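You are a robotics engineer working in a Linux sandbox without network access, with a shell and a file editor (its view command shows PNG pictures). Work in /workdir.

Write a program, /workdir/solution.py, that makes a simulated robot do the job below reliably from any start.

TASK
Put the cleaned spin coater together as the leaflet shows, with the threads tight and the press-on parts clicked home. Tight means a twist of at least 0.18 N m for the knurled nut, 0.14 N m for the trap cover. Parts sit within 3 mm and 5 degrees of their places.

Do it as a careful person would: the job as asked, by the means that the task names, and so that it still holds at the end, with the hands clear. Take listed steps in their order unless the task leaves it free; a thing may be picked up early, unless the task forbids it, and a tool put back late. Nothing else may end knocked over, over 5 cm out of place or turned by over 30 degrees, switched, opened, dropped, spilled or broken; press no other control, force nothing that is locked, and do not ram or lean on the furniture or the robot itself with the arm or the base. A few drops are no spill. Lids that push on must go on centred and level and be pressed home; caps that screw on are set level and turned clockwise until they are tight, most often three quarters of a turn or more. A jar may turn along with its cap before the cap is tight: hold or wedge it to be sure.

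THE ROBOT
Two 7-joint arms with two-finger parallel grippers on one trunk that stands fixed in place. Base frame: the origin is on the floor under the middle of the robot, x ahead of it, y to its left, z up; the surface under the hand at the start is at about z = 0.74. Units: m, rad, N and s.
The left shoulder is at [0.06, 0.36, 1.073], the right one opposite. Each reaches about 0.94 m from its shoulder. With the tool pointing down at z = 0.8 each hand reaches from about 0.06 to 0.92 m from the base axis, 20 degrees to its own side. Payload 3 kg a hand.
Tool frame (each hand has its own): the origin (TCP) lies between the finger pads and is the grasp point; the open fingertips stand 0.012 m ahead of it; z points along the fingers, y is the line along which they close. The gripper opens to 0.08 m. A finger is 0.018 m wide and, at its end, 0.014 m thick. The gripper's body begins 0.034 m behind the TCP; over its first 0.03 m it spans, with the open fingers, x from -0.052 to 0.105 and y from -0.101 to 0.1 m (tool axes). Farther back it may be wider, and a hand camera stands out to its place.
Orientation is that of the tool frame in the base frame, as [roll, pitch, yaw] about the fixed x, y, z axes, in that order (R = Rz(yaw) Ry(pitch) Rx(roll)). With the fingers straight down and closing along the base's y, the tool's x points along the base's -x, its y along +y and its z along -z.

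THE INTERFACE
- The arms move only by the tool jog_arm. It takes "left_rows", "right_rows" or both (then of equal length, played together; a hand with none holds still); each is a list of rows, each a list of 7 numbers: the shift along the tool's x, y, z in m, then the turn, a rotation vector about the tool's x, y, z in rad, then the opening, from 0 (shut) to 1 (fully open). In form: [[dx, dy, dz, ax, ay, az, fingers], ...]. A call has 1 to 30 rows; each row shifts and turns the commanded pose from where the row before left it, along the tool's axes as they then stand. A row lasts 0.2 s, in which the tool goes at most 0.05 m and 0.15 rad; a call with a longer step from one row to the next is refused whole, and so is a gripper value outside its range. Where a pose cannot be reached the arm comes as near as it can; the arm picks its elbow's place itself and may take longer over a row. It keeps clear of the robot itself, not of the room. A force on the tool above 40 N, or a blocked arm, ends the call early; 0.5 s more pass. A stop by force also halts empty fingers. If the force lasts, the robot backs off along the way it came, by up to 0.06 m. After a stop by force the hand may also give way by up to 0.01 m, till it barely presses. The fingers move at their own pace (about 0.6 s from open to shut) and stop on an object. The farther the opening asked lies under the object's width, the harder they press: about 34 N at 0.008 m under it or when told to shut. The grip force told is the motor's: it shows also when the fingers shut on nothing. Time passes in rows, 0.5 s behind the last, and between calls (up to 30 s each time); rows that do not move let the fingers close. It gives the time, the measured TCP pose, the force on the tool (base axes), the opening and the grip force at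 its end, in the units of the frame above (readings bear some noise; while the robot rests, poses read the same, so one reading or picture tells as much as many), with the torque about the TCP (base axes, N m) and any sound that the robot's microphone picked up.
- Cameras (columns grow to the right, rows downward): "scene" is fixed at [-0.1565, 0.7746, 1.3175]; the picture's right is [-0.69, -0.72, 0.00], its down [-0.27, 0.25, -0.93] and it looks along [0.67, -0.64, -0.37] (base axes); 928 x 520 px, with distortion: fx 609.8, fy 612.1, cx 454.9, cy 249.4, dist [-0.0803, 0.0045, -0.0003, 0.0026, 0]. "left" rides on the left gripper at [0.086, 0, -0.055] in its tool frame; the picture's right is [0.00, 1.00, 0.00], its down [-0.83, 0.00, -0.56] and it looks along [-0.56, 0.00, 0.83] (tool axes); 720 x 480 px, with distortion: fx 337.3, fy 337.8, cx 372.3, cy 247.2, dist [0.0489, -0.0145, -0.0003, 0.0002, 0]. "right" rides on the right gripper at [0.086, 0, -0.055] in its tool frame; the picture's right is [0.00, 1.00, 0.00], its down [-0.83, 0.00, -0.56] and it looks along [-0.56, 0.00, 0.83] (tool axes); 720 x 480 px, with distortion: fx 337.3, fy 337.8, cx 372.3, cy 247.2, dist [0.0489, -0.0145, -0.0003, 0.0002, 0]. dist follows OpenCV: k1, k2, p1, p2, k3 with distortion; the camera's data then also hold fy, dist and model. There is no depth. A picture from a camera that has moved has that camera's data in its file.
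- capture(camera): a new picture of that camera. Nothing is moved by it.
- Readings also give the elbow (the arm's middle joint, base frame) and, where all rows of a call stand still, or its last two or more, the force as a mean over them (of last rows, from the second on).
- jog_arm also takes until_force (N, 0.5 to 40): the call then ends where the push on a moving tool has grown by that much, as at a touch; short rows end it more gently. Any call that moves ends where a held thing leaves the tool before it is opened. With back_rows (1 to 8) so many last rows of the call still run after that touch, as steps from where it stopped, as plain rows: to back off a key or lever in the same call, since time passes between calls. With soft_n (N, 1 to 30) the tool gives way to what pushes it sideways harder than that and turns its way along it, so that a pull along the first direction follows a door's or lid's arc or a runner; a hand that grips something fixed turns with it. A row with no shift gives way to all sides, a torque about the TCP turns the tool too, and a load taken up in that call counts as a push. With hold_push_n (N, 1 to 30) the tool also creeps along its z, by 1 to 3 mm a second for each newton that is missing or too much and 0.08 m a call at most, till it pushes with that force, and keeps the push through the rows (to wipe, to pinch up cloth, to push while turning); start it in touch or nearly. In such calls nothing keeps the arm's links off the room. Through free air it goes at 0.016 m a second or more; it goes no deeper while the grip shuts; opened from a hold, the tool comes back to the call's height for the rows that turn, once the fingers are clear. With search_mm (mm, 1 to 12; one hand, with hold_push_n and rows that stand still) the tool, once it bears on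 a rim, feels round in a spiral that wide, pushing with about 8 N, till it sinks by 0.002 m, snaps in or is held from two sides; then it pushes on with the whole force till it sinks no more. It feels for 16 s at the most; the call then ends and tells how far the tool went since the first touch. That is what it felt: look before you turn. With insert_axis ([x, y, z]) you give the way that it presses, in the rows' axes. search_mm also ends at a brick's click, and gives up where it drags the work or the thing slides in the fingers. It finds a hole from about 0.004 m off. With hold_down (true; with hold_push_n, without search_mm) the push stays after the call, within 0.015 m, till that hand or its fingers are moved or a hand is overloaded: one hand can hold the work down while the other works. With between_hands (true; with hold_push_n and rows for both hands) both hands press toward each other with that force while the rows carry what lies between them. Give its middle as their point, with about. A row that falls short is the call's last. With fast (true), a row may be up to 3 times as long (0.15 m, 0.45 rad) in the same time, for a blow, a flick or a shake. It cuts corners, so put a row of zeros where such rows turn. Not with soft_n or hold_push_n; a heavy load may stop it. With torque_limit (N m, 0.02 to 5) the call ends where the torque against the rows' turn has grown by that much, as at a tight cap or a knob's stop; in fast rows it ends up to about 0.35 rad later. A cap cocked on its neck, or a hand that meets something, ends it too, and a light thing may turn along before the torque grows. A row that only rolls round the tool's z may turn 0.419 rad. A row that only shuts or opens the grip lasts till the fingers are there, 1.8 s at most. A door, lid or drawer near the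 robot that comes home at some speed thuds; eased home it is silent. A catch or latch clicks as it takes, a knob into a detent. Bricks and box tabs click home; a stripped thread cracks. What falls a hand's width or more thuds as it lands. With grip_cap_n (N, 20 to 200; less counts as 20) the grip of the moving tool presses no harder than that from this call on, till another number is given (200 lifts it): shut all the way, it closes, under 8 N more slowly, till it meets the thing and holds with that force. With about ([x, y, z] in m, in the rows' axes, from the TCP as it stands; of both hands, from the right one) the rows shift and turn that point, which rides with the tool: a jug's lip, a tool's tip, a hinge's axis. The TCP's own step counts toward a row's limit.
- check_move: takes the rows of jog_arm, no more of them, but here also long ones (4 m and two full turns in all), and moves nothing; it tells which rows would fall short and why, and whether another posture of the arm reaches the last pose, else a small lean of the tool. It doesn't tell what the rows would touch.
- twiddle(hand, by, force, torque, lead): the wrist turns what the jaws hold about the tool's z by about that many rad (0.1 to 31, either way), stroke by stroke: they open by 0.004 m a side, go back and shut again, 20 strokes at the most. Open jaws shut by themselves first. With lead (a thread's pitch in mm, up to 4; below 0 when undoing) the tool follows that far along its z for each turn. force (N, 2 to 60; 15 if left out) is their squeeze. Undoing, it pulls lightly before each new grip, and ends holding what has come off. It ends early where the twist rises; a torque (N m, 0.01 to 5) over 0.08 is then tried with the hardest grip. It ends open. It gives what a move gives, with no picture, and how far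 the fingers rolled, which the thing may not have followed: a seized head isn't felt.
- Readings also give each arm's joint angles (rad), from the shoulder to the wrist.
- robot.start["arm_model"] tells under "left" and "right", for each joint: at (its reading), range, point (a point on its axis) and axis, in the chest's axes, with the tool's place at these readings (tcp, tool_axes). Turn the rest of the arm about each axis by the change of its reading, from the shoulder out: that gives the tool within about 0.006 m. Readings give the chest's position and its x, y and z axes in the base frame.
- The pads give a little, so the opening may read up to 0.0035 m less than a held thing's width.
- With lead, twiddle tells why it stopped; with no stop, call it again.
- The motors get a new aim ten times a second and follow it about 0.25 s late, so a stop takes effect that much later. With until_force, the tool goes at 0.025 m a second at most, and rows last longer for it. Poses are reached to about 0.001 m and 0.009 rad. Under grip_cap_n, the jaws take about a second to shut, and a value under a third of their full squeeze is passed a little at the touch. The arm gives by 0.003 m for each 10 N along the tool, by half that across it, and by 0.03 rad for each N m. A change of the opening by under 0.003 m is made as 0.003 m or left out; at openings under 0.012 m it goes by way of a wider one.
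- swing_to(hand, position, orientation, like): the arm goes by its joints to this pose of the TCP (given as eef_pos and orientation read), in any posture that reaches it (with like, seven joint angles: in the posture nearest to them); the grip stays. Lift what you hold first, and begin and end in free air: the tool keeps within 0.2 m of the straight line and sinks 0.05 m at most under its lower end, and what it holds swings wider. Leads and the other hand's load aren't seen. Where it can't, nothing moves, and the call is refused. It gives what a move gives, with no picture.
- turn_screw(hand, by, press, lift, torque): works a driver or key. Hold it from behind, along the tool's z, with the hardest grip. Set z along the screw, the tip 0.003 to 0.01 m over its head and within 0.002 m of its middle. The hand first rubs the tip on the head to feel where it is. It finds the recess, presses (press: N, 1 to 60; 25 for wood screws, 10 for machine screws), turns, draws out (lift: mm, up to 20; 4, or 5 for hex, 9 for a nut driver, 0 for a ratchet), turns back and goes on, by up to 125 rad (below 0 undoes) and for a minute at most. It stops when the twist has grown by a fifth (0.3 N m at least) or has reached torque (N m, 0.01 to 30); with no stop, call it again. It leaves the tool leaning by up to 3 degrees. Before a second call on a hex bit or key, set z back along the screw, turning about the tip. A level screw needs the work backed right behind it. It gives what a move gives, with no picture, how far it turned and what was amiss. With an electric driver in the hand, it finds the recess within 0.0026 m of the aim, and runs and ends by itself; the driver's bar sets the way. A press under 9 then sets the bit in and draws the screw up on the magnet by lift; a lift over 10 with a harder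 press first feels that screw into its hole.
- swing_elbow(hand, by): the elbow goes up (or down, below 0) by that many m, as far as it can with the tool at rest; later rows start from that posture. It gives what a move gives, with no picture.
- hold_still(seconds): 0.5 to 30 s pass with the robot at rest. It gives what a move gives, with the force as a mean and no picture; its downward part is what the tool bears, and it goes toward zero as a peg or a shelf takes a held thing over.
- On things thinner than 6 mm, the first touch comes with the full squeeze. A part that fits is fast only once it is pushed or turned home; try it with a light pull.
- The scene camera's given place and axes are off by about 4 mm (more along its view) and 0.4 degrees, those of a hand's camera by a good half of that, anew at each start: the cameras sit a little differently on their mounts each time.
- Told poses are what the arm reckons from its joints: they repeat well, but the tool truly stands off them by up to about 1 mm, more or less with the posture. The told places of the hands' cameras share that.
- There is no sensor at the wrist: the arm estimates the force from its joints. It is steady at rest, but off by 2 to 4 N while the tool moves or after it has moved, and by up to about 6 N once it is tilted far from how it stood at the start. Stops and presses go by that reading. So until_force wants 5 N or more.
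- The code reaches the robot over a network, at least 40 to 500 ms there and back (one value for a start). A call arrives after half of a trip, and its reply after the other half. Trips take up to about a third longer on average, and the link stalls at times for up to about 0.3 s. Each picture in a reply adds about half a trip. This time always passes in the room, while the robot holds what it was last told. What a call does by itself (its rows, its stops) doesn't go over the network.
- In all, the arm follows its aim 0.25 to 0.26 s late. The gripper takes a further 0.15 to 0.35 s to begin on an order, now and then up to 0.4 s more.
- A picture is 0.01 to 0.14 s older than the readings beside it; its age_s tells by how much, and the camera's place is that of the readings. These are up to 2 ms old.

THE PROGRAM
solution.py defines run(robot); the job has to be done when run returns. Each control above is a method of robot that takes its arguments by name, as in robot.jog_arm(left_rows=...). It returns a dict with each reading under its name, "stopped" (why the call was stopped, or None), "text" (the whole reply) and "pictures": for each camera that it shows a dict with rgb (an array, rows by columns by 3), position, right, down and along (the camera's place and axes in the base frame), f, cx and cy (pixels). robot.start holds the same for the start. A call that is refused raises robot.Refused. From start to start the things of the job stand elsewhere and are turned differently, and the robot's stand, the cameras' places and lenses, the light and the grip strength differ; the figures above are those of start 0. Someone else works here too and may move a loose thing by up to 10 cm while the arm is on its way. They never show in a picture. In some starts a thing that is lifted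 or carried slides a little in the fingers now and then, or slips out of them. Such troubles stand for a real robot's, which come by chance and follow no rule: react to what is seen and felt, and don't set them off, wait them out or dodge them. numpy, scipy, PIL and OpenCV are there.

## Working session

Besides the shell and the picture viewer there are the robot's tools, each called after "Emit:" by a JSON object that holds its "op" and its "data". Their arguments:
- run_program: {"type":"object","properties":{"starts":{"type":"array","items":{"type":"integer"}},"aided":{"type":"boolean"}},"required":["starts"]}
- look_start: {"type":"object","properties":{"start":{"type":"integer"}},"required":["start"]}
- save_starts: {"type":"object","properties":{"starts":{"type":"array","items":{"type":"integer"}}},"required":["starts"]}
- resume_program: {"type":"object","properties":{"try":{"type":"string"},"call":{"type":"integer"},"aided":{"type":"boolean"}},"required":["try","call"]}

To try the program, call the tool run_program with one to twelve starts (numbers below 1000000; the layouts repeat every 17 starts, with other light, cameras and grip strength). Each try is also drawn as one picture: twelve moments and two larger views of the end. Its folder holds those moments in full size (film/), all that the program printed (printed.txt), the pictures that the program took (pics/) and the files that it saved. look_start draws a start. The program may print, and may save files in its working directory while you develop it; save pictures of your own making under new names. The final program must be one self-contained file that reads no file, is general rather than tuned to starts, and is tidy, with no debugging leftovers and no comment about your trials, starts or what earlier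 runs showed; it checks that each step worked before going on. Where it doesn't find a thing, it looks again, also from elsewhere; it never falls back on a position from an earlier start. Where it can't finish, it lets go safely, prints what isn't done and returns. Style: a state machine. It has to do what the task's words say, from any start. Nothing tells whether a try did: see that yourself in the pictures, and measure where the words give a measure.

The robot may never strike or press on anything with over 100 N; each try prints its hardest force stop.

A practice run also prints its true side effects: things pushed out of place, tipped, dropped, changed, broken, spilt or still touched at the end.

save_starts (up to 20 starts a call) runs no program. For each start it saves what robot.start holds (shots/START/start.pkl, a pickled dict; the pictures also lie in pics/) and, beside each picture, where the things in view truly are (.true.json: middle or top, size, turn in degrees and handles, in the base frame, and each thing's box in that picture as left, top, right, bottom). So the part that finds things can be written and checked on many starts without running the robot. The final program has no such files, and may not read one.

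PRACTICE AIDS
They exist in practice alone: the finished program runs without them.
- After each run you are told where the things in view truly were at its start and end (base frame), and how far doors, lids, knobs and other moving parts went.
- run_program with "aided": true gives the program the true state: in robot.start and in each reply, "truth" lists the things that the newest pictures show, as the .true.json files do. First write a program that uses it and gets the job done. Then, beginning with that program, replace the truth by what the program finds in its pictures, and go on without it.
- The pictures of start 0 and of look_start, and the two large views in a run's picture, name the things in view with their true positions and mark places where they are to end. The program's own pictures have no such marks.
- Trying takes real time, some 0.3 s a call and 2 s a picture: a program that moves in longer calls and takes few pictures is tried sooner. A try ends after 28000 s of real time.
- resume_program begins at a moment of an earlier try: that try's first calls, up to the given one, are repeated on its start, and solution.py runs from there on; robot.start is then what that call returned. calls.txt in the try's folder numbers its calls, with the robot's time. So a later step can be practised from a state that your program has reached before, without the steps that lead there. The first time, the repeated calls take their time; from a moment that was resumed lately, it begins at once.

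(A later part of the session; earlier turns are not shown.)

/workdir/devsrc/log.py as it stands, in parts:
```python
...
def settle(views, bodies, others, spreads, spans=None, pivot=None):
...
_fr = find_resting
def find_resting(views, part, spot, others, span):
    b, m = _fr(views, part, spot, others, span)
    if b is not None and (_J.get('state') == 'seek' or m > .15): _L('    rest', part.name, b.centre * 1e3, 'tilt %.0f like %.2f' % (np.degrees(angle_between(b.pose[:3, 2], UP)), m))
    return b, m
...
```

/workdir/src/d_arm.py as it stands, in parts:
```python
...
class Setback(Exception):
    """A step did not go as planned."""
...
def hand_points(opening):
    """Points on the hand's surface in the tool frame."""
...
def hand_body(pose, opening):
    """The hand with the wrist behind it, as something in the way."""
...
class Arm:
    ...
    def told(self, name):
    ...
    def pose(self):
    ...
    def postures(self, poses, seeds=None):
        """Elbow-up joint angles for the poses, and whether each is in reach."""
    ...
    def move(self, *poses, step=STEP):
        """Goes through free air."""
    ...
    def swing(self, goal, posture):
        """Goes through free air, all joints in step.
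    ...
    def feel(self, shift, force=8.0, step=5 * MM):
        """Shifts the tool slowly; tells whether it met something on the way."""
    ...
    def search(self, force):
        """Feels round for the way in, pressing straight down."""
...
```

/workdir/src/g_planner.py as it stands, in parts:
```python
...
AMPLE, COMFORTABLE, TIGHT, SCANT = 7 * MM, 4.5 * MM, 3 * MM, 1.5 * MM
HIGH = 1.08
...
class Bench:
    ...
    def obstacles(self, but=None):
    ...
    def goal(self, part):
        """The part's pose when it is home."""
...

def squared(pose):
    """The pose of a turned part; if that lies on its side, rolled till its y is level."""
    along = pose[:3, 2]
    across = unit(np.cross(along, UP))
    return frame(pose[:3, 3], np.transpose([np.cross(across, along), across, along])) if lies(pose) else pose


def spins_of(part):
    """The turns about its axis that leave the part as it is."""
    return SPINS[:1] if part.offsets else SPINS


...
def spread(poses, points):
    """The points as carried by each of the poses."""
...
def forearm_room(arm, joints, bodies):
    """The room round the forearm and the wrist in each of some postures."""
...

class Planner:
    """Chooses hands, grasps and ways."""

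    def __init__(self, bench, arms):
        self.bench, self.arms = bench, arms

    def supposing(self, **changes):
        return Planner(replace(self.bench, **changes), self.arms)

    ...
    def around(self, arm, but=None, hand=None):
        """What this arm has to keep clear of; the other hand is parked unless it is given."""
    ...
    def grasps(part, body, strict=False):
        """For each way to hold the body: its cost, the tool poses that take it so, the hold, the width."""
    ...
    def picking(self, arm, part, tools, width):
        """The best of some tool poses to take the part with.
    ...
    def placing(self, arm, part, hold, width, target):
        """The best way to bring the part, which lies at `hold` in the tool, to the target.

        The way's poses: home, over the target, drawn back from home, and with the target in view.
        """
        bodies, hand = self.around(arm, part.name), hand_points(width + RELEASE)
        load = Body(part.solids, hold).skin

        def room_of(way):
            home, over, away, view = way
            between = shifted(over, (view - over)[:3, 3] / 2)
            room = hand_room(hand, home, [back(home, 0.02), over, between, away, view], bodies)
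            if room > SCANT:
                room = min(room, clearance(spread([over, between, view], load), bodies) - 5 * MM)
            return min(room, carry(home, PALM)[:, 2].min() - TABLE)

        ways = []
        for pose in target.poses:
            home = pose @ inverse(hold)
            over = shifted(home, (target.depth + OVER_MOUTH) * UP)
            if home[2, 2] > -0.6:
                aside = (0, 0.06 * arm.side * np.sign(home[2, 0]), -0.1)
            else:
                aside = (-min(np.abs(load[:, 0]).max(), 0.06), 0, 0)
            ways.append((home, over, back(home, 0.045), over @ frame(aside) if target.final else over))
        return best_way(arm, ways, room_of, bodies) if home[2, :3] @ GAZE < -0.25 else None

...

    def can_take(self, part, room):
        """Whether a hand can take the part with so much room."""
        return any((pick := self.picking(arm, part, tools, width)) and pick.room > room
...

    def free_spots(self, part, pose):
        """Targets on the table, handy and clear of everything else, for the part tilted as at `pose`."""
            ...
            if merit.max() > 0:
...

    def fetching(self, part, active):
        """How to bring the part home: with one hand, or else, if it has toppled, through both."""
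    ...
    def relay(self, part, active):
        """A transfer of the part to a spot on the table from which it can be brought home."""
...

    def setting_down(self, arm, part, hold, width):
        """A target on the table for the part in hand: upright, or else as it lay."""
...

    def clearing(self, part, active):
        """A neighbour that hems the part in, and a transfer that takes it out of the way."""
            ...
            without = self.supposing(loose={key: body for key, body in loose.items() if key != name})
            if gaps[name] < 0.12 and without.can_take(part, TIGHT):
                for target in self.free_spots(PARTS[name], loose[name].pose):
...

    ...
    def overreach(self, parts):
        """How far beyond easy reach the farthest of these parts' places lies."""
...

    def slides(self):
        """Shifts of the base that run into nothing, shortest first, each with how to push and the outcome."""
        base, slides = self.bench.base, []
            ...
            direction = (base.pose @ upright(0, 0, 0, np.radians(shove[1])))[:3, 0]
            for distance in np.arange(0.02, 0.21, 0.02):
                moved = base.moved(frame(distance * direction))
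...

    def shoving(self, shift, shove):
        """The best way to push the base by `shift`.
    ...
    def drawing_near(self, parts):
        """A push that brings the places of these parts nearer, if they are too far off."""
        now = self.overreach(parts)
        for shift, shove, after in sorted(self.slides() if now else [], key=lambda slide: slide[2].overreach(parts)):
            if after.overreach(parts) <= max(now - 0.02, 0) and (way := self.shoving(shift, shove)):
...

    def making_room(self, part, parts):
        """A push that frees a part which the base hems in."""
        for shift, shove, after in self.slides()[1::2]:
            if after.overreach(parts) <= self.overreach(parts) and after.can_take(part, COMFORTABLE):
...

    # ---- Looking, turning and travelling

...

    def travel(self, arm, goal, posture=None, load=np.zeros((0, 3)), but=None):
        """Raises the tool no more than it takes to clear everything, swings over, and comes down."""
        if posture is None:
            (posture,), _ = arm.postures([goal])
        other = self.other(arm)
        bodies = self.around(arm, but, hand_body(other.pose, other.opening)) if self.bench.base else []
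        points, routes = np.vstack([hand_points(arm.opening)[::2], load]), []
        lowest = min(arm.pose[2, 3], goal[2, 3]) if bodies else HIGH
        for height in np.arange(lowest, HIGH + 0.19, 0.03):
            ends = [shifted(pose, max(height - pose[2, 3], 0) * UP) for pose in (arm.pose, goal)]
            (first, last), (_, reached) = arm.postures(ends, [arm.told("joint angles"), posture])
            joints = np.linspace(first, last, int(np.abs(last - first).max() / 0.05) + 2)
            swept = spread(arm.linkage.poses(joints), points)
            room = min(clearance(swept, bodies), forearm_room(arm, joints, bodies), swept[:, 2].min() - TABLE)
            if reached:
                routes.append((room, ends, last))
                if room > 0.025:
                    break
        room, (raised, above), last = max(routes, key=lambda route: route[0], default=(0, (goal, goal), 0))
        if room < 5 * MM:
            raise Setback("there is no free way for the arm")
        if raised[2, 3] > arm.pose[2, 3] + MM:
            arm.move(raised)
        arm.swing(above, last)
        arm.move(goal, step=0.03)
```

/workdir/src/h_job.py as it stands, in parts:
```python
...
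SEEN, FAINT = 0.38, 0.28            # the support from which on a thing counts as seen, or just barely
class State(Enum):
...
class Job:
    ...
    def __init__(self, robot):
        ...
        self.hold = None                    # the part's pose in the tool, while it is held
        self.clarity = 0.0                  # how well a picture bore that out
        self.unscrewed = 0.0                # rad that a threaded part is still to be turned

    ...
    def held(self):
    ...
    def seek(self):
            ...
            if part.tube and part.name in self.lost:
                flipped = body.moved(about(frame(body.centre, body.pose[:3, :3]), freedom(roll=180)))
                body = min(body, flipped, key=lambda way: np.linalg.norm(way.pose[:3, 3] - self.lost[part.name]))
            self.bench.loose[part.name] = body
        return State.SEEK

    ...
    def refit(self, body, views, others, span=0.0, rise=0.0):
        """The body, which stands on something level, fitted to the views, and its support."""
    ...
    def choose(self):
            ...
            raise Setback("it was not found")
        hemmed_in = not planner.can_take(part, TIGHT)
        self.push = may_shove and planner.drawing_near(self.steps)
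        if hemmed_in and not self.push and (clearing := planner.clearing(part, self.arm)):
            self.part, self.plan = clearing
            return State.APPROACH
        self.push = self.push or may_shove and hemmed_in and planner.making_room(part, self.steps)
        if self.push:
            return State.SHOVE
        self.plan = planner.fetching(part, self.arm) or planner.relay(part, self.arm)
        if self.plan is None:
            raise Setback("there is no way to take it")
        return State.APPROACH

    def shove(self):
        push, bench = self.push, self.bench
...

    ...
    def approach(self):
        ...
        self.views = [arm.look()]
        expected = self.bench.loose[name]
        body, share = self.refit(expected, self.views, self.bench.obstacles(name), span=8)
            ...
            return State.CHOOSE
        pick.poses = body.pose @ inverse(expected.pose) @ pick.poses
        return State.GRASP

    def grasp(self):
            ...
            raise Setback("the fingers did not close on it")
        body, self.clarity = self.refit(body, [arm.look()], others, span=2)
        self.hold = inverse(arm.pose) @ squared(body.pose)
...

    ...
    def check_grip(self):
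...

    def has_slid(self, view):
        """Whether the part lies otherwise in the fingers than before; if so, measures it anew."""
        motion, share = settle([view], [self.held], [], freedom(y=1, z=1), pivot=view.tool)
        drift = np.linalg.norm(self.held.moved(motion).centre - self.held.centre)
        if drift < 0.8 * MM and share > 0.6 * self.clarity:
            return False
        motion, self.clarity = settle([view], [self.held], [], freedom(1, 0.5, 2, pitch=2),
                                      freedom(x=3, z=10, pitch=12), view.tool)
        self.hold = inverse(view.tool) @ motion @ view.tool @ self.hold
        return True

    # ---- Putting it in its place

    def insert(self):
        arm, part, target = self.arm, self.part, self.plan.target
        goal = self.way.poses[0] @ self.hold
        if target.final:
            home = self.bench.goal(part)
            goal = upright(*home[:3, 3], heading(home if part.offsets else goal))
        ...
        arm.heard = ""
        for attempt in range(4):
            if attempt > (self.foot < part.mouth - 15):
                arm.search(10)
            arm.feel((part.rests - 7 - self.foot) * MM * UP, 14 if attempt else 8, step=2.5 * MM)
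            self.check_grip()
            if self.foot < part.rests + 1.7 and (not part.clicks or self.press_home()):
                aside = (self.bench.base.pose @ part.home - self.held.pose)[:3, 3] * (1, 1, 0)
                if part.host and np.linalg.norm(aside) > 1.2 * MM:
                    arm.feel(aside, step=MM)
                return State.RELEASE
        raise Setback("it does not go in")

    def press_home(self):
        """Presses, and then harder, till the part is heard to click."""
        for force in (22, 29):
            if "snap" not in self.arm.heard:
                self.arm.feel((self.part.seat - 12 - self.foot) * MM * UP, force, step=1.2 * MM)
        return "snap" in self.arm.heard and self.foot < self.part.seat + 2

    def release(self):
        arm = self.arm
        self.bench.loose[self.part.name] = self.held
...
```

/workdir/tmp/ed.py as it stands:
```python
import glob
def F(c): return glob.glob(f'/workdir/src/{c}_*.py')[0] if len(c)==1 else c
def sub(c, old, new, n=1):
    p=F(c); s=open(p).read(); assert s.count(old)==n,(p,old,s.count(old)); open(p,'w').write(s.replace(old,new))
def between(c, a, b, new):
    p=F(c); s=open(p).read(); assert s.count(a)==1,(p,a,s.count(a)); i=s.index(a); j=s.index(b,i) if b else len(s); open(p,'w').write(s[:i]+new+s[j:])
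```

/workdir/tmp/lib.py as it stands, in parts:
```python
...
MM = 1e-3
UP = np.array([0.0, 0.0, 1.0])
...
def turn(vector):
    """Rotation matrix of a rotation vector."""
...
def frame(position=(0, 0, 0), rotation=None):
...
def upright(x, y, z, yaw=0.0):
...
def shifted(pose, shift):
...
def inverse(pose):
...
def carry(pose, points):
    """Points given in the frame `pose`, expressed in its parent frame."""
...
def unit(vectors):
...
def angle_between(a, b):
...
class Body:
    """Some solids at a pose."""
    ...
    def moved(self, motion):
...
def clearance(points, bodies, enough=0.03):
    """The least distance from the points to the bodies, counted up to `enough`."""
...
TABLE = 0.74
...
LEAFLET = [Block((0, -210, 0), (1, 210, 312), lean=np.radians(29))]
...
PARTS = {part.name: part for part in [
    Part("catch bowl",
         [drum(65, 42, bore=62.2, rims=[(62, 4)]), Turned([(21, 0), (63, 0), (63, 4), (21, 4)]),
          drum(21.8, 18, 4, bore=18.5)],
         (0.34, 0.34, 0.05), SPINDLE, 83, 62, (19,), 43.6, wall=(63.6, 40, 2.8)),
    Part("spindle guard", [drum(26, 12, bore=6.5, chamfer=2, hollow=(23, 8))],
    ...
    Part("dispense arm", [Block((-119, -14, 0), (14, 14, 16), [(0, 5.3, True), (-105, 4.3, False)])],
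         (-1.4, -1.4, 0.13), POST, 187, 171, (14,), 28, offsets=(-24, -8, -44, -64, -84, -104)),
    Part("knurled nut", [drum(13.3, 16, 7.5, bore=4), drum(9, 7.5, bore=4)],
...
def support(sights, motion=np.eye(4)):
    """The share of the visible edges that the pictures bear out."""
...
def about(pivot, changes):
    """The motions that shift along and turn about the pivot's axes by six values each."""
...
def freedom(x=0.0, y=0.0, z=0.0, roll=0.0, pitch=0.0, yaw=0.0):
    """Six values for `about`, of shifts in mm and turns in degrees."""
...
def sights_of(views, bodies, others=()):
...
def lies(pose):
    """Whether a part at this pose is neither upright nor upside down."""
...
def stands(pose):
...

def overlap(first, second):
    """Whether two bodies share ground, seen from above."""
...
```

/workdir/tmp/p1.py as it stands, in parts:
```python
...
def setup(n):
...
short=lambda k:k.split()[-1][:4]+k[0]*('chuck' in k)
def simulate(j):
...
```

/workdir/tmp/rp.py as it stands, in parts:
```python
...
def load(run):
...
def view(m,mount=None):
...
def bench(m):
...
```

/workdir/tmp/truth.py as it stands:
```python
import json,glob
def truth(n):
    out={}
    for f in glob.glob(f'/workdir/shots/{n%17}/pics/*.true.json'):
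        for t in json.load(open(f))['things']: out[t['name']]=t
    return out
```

View /workdir/tmp/a.png

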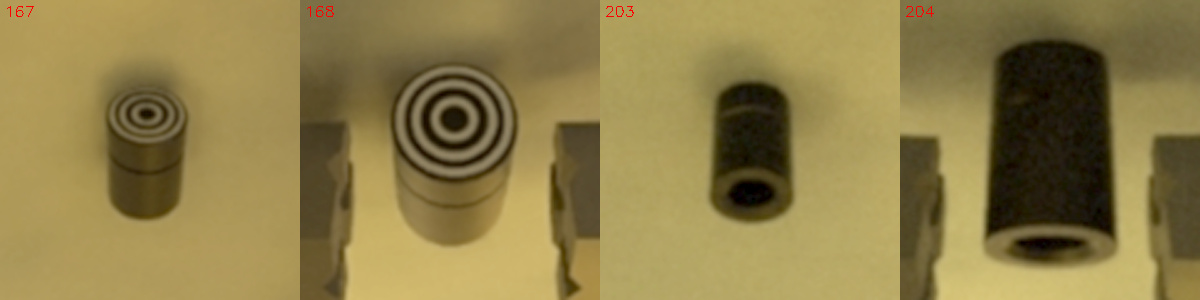

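```bash
cd /workdir && cp -r src tmp/src_ctx7 && cd tmp && cat > e80.py <<'E'
from ed import *
# (a) travel
between('g','    def travel(self','', '''    def travel(self, arm, goal, posture=None, load=np.zeros((0, 3)), but=None):
        """Raises the tool no more than it takes to clear everything, swings over, and comes down."""
        if posture is None:
            (posture,), _ = arm.postures([goal])
        other = self.other(arm)
        bodies = self.around(arm, but, hand_body(other.pose, other.opening)) if self.bench.base else []
        points, routes = np.vstack([hand_points(arm.opening)[::2], load]), []
        lowest = min(arm.pose[2, 3], goal[2, 3]) if self.bench.surroundings else HIGH
        for height in np.arange(lowest, HIGH + 0.19, 0.03):
            start, first, _ = raised(arm, arm.pose, arm.told("joint angles"), height)
            end, last, reached = raised(arm, goal, posture, height)
            joints = np.linspace(first, last, int(np.abs(last - first).max() / 0.05) + 2)
            slants = [np.linspace(low, high, 9)[1:] for low, high in ((arm.pose, start), (goal, end))
                      if np.linalg.norm((high - low)[:2, 3]) > MM]
            swept = spread(itertools.chain(arm.linkage.poses(joints), *slants), points)
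            room = min(clearance(swept, bodies), forearm_room(arm, joints, bodies), swept[:, 2].min() - TABLE)
            if reached:
                routes.append((room, start, end, last))
                if room > 0.025:
                    break
        room, start, end, last = max(routes, key=lambda route: route[0], default=(0, goal, goal, posture))
        if room < 5 * MM:
            raise Setback("there is no free way for the arm")
        if start[2, 3] > arm.pose[2, 3] + MM:
            arm.move(start)
        arm.swing(end, last)
        arm.move(goal, step=0.03)
''')
sub('g','class Planner:','''def raised(arm, pose, posture, height):
    """The pose raised to that height and drawn in as far as that takes; its posture; whether it is in reach."""
    inward = unit((arm.linkage.pivots[0] - pose[:3, 3]) * (1, 1, 0))
    poses = [shifted(pose, max(height - pose[2, 3], 0) * (UP + slant * inward)) for slant in (0, 0.3, 0.6, 1)]
    joints, reached = arm.postures(poses, [posture] * len(poses))
    return poses[reached.argmax()], joints[reached.argmax()], reached.any()


class Planner:''')
# (b) has_slid
between('h','    def has_slid(self','    # ---- Putting it','''    def has_slid(self, view):
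        """Whether the part has slid or swung in the fingers; if so, takes over how it lies now.

        The more a guess supposes, the better the picture has to bear it out.
        """
        across, _, along = self.hold[:3, 2]
        crosswise = abs(along) < 0.65
        pivot = view.tool @ frame(rotation=turn((0, 0 if crosswise else np.arctan(across / along), 0)))
        guesses = [(0.0, freedom(y=1, z=0.5), None),
                   (0.08, freedom(0.3 + crosswise, 0.5, 2, pitch=0.3), freedom(4 * crosswise, z=10)),
                   (0.19, freedom(0.3 + crosswise, 0.5, 2, pitch=2), freedom(4 * crosswise, z=10, pitch=16))]
        fits = [settle([view], [self.held], [], spreads, spans, pivot) for _, spreads, spans in guesses]
        best = np.argmax([share - handicap for (_, share), (handicap, _, _) in zip(fits, guesses)])
        if best:
            self.hold = inverse(view.tool) @ fits[best][0] @ view.tool @ self.hold
        return bool(best)

''')
sub('h','''        self.clarity = 0.0                  # how well a picture bore that out
''','')
sub('h','body, self.clarity = self.refit(','body, _ = self.refit(')
# (c) insert
between('h','        for attempt in range(4):','    def release(self','''        for attempt in range(4):
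            if attempt > (self.foot < part.mouth - 20):
                arm.search(10)
            arm.feel((part.rests - 7 - self.foot) * MM * UP, 14 if attempt else 8, step=2.5 * MM)
            self.check_grip()
            doubt = np.clip((part.mouth - part.rests) / 3, 1.7, 5 if attempt > 1 else 1.7)
            if self.foot < part.rests + doubt and (not part.clicks or self.press_home()):
                aside = (self.bench.base.pose @ part.home - self.held.pose)[:3, 3] * (1, 1, 0)
                if part.host and np.linalg.norm(aside) > 1.2 * MM:
                    arm.feel(aside, step=MM)
                return State.RELEASE
        raise Setback("it does not go in")

    def press_home(self):
        """Presses, and then harder, till the part is heard to click."""
        for force in (22, 29):
            if "snap" not in self.arm.heard:
                self.arm.feel((self.part.seat - 12 - self.foot) * MM * UP, force, step=1.2 * MM)
        return "snap" in self.arm.heard and self.foot < self.part.seat + 4

''')
# (d) bar
sub('c','POST, 187, 171, (14,), 28, offsets=(-24, -8, -44','POST, 203.5, 171, (14,), 28, offsets=(-8, -24, -44')
sub('g','aside = (-min(np.abs(load[:, 0]).max(), 0.06), 0, 0)','aside = (-min(np.abs(load[:, 0]).max(), 0.06), 0.035 * bool(part.offsets), 0)')
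# (e) flip
sub('f','def find_resting(views','''def likelier(views, bodies, others):
    """Of some fitted guesses the one that explains most edges and supposes fewest that do not show."""
    sights = [sights_of(views, [body], others) for body in bodies]
    shares = np.array([support(its) for its in sights])
    counts = np.array([sum(len(sight.points) for sight in its) for its in sights])
    best = np.argmax(counts * (shares - 0.7 * shares.max()))
    return bodies[best], shares[best]


def end_for_end(part, body):
    middle = frame(carry(body.pose, part.height / 2 * UP), squared(body.pose)[:3, :3])
    return body.moved(about(middle, freedom(pitch=180)))


def find_resting(views''')
between('g','def squared(pose):','def spins_of','')
sub('f','def overlap(first','''def squared(pose):
    """The pose of a turned part; if that lies on its side, rolled till its y is level."""
    along = pose[:3, 2]
    across = unit(np.cross(along, UP))
    return frame(pose[:3, 3], np.transpose([np.cross(across, along), across, along])) if lies(pose) else pose


def overlap(first''')
between('h','                flipped = body.moved(about(frame(body.centre','            self.bench.loose[part.name] = body','''                body = min(body, end_for_end(part, body),
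                           key=lambda way: np.linalg.norm(way.pose[:3, 3] - self.lost[part.name]))
''')
between('h','        expected = self.bench.loose[name]','        pick.poses = body.pose','''        expected, others = self.bench.loose[name], self.bench.obstacles(name)
        body, share = self.refit(expected, self.views, others, span=8)
        if name in self.lost and not self.part.tube:
            flipped, _ = self.refit(end_for_end(self.part, body), self.views, others, span=2)
            body, share = likelier(self.views, [body, flipped], others)
        if share < SEEN:
            raise Setback("it is not where it was seen")
        self.bench.loose[name] = body
        if np.linalg.norm((body.pose - expected.pose)[:3, 3]) > 5 * MM:
            return State.CHOOSE
''')
# (f) choose
between('h','        hemmed_in = not planner','    def shove(self','''        self.push = may_shove and planner.drawing_near(self.steps)
        if not self.push:
            self.plan = planner.moving(part, self.arm)
            if not roomy(self.plan, TIGHT):
                if clearing := planner.clearing(part, self.arm):
                    self.part, self.plan = clearing
                else:
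                    self.push = may_shove and planner.making_room(part, self.steps)
        if not self.push and not self.plan:
            raise Setback("there is no way to take it")
        return State.SHOVE if self.push else State.APPROACH

''')
sub('g','''def spins_of(part):''','''def roomy(plan, room):
    return plan is not None and plan.pick.room > room


def spins_of(part):''')
between('g','    def can_take(self','    def free_spots','''    def can_move(self, part, room):
        """Whether the part can be brought on its way home with so much room round the hand that takes it."""
        return (any((pick := self.picking(arm, part, tools, width)) and pick.room > room
                    for _, tools, _, width in self.grasps(part, self.bench.loose[part.name]) for arm in self.arms)
                and roomy(self.moving(part, None), room))

''')
sub('g','''    def setting_down(self''','''    def moving(self, part, active):
        """The part's next move on its way home."""
        return self.fetching(part, active) or self.relay(part, active)

    def setting_down(self''')
sub('g','without.can_take(part, TIGHT)','without.can_move(part, TIGHT)')
sub('g','''    def slides(self):
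        """Shifts of the base that''','''    def slides(self, distances):
        """Shifts of the base by these distances that''')
sub('g','''        """Shifts of the base by these distances that run into nothing, shortest first, each with how to push and the outcome."""''','''        """The free shifts of the base by these distances, shortest first, each with how to push and the outcome."""''')
sub('g','for distance in np.arange(0.02, 0.21, 0.02):','for distance in distances:')
sub('g','''        for shift, shove, after in sorted(self.slides() if now else [], key=lambda slide: slide[2].overreach(parts)):''','''        slides = self.slides(np.arange(0.02, 0.21, 0.02)) if now else []
        for shift, shove, after in sorted(slides, key=lambda slide: slide[2].overreach(parts)):''')
between('g','        for shift, shove, after in self.slides()[1::2]:','    # ---- Looking, turning','''        for shift, shove, after in self.slides((0.04, 0.07, 0.1, 0.14)):
            if after.overreach(parts) <= self.overreach(parts) and after.can_move(part, COMFORTABLE):
                if way := self.shoving(shift, shove):
                    return way
        return None

''')
E
python e80.py && cd .. && ./mk.sh && cat mk.sh mkdev.sh && cat tmp/dev.py | head -30 && cat tmp/h1.py && cat tmp/s1.py
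```

```text
#!/bin/bash
cd /workdir; cat src/[a-z]_*.py > tmp/lib.py
#!/bin/bash
cd /workdir; ./mk.sh; cat tmp/lib.py devsrc/log.py "$@" > solution.py; python3 -c "import ast;ast.parse(open('solution.py').read())"
from lib import *
import lib,json,glob,os,time,pickle
from truth import truth
np.set_printoptions(suppress=True,precision=2,linewidth=170)
T=.74
_ax=np.array([[0,1,0],[-.827,0,-.562],[-.562,0,.827]]).T
NOM=frame((.086,0,-.055),Rotation.from_matrix(_ax).as_matrix())
class FA:
    def __init__(s,x=np.zeros(6)): s.mount=frame(x[:3],turn(x[3:])); s.opening=.08
A9={"left":FA(np.array([-.16,-.3,-3.35,.8,1.2,-4.6])/1000),"right":FA(np.array([-0.76,2.07,-2.22,-3.33,2.04,-0.17])/1000)}
def V(f,arms=A9,op=.08):
    if ':' in f: r,n=f.split(':'); f=[g for g in glob.glob(f'runs/{r}*/pics/{n}_*.png') if 'scene' not in g][0]
    p=json.load(open(f[:-4]+'.json')); p['rgb']=cv2.imread(f)[:,:,::-1]
    a=arms['left' if 'left' in f else 'right']; a.opening=op
    a.pose=frame(p['position'],Rotation.from_matrix(np.transpose([p['right'],p['down'],p['along']])).as_matrix())@inverse(NOM)
    v=View(p,a); v.name=os.path.basename(f); return v
def crop(v,pts,size=300,text='',pad=8,mask=False):
    m=(pts.min(0)+pts.max(0))/2; hw=(pts.max(0)-pts.min(0)).max()/2+pad; S=size/2/hw
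    M=np.array([[-S,0,size/2+S*m[0]],[0,-S,size/2+S*m[1]]])
    im=cv2.warpAffine(v.image.values,M,(size,size),flags=cv2.INTER_CUBIC); im=((im/np.percentile(im,99)).clip(0,1)**.6*255).astype('u1')[:,:,::-1].copy()
    for u in pts: 
        x,y=np.round(M@np.r_[u,1]).astype(int); im[max(y-1,0):max(y+1,0),max(x-1,0):max(x+1,0)]=(255,0,0) if im[min(max(y,0),size-1),min(max(x,0),size-1)].sum()>200 else (255,255,0)
    cv2.putText(im,text,(2,12),0,.45,(0,0,255),1); return im
def sheet(ims,cols,out='tmp/a.png'):
    while len(ims)%cols: ims.append(ims[0]*0)
    cv2.imwrite(out,np.vstack([np.hstack(ims[i:i+cols]) for i in range(0,len(ims),cols)]))
def lying(x,y,yaw): return upright(x,y,T+.011,yaw)@frame(rotation=turn((0,-np.pi/2,0)))@frame((0,0,-.037))
def rimfit(vb,r,h,at=(0,0),reach=1.5,free='rh'):
    """vb: list of (view, body, others). refit one rim (mm)."""
    p=np.array([r,h,*at],float); idx=['rhxy'.index(c) for c in free]
from dev import *
import p1,sys
names=list(PARTS)[int(sys.argv[1])::int(sys.argv[2])] if sys.argv[1].isdigit() else sys.argv[1:]
for name in names:
    part=PARTS[name]; out=[]
    for st in part.stances:
        if stands(st): continue
        t=time.time(); body=Body(part.solids,upright(.5,-.2,T,1.)@st); n=0; ok=0; best=0
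        for cost,tools,hold,width in Planner.grasps(part,body):
            n+=1
            if n>150: break
            if next(Planner.takeovers(part,hold,width),None): ok+=1
            if ok>=3: break
        out.append('t%.0f: %d/%d %.0fs'%(np.degrees(angle_between(st[:3,2],UP)),ok,n,time.time()-t))
    print(name,' | '.join(out),flush=True)
from rp import *
import sys
short=lambda k:k.split()[-1][:4]+k[0]*('chuck' in k)
def mess(run,k=None):
    M=load(run); k=k or len(M); mt={m['hand']:m['mount'] for m in M[:k]}
    vs=[view(m,mt[m['hand']]) for m in M[k-18:k]]; b=bench(M[k-1]); last,b.loose=b.loose,{}
    for name,body in last.items():
        body,share,_=examine(vs,body,b.obstacles())
        if share>.45: b.loose[name]=body
        elif share>.25: print('   (',name,round(share,2),')')
    return vs,b,{k:v for k,v in last.items() if k not in b.loose}
if __name__=='__main__':
  for run in sys.argv[1:]:
    vs,b,lost=mess(run); print(run); sw=Sweep(vs,b.obstacles())
    for name,old in lost.items():
        part=PARTS[name]; t=time.time(); spots=sw.strays(part.size,old.centre,5)
        r=sorted(((*find_resting(vs,part,s,b.obstacles(),6+part.size/MM/8),s,i) for i,s in enumerate(spots)),key=lambda x:-x[1])
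        def more(x):
            seen=showing(vs,x.skin,b.obstacles(),4); return '%.2f %s'%(support(sights_of(seen,[x],b.obstacles())),np.median([v.tint(x) for v in seen],axis=0))
        print(short(name),old.centre[:2],'|',' | '.join('#%d %s t%d %.2f (%s)'%(i,x.centre[:2],np.degrees(angle_between(x.pose[:3,2],UP)),m,more(x)) for x,m,s,i in r[:2] if x).replace('  ',' '),flush=True)
```

```bash
cd /workdir && cd tmp && python - <<'E'
from ed import *
sub('g','''        lowest = min(arm.pose[2, 3], goal[2, 3]) if self.bench.surroundings else HIGH
''','''        leaflet_known = any(body.solids is LEAFLET for body in self.bench.surroundings)
        lowest = min(arm.pose[2, 3], goal[2, 3]) if leaflet_known else HIGH
''')
E
cd .. && ./mk.sh && cat > tmp/h2.py <<'E'
from dev import *
import p1,sys
layout=int(sys.argv[1]); yaw=float(sys.argv[2])
names=list(PARTS)[int(sys.argv[3])::int(sys.argv[4])] if sys.argv[3].isdigit() else sys.argv[3:]
for name in names:
    part=PARTS[name]; out=[]
    for st in part.stances:
        if stands(st) or (part.tube and not lies(st)): continue
        b,arms,pl=p1.setup(layout); j=p1.setup.job
        while j.steps[0] is not part:
            k=j.steps.pop(0); b.mounted[k.name]=k.home; del b.loose[k.name]
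        c=b.loose[name].ground; b.loose[name]=Body(part.solids,upright(c[0],c[1],T,yaw)@st); j.steps=j.steps[:1]
        out.append('t%.0f: %s'%(np.degrees(angle_between(st[:3,2],UP)),p1.simulate(j).replace('over0 ','').replace(p1.short(name)+':','')))
    print(name,' | '.join(out),flush=True)
E
(timeout 560 python tmp/h2.py 1 1.0 0 2 > tmp/h2a.txt 2>&1 & timeout 560 python tmp/h2.py 1 1.0 1 2 > tmp/h2b.txt 2>&1; wait); cat tmp/h2a.txt tmp/h2b.txt
```

```text
catch bowl t90: 27s NONE<27s> | t180: 4s NONE<4s>
large chuck t44: 1s over0 | t90: 7s HAND | t180: 5s HAND
splash ring t52: 13s NONE<13s> | t127: 12s NONE<12s> | t180: 2s NONE<2s>
speed knob t90: 23s HAND R-8<22s> | t180: 12s HAND
bronze element t90: 2s over0
trap cover t90: 1s over0 | t180: 9s HAND R(21,2)
medium chuck t66: 5s HAND | t90: 6s HAND L(30,2) | t180: 9s HAND L(21,2)
dispense arm 
syringe filter t67: 4s L-8(7,3) | t90: 3s over0 | t129: 10s HAND | t180: 12s HAND
syringe head t90: 1s over0 | t147: 13s HAND
spindle guard t90: 25s HAND R+45<23s> | t180: 7s HAND
fragment adapter t90: 23s HAND R+45<21s> | t180: 6s HAND
lid t48: 0s L+45 | t152: 17s NONE<17s> | t180: 2s NONE<2s>
waste jar t90: 14s HAND | t111: 12s HAND | t180: 11s HAND
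vent cap t90: 3s over0 | t158: 6s HAND
small chuck t90: 2s over0 | t180: 8s HAND
post sleeve t90: 1s over0
knurled nut t60: 2s over0 | t90: 2s over0 | t180: 6s HAND
resist syringe t55: 1s over0 | t90: 1s over0 | t180: 13s HAND
```

```bash
cd /workdir && (timeout 560 python tmp/p1.py 3 0 11 2 5 6 7 14 > tmp/h2a.txt 2>&1 & timeout 560 python tmp/p1.py 1 4 8 10 12 13 15 16 > tmp/h2b.txt 2>&1; wait); cat tmp/h2a.txt tmp/h2b.txt; ./mkdev.sh
```

```text
3 79s over174 bowl:SHOVEr[-155   41]/22<2s> lid:SHOVEr[-20 -77]/80<6s> jar->[ 0.4  -0.22] cap->[ 0.4  -0.22] cove:L+15[0.8] cove->[ 0.4  -0.22] cove:R[0.8] chucs->[ 0.4  -0.22] chucm->[ 0.4  -0.22] slee:L+45
0 83s over0 chucm:SHOVEr[ -5 100]/80<28s> arm:SHOVEl[-40  -2]/80<28s> arm->[0.38 0.  ]
11 29s over0
2 26s over0
5 24s over0
6 32s over0 jar:L+45 cove:L+35 chucm->[ 0.4  -0.08]
7 32s over0
14 30s over0
1 30s over0
4 36s over0
8 26s over0
10 80s over0 syri:HAND syri:L-25<47s>
12 94s over0 syri:HAND syri:L<69s>
13 23s over0
15 95s over0 syri:HAND syri:R<67s>
16 27s over0
```

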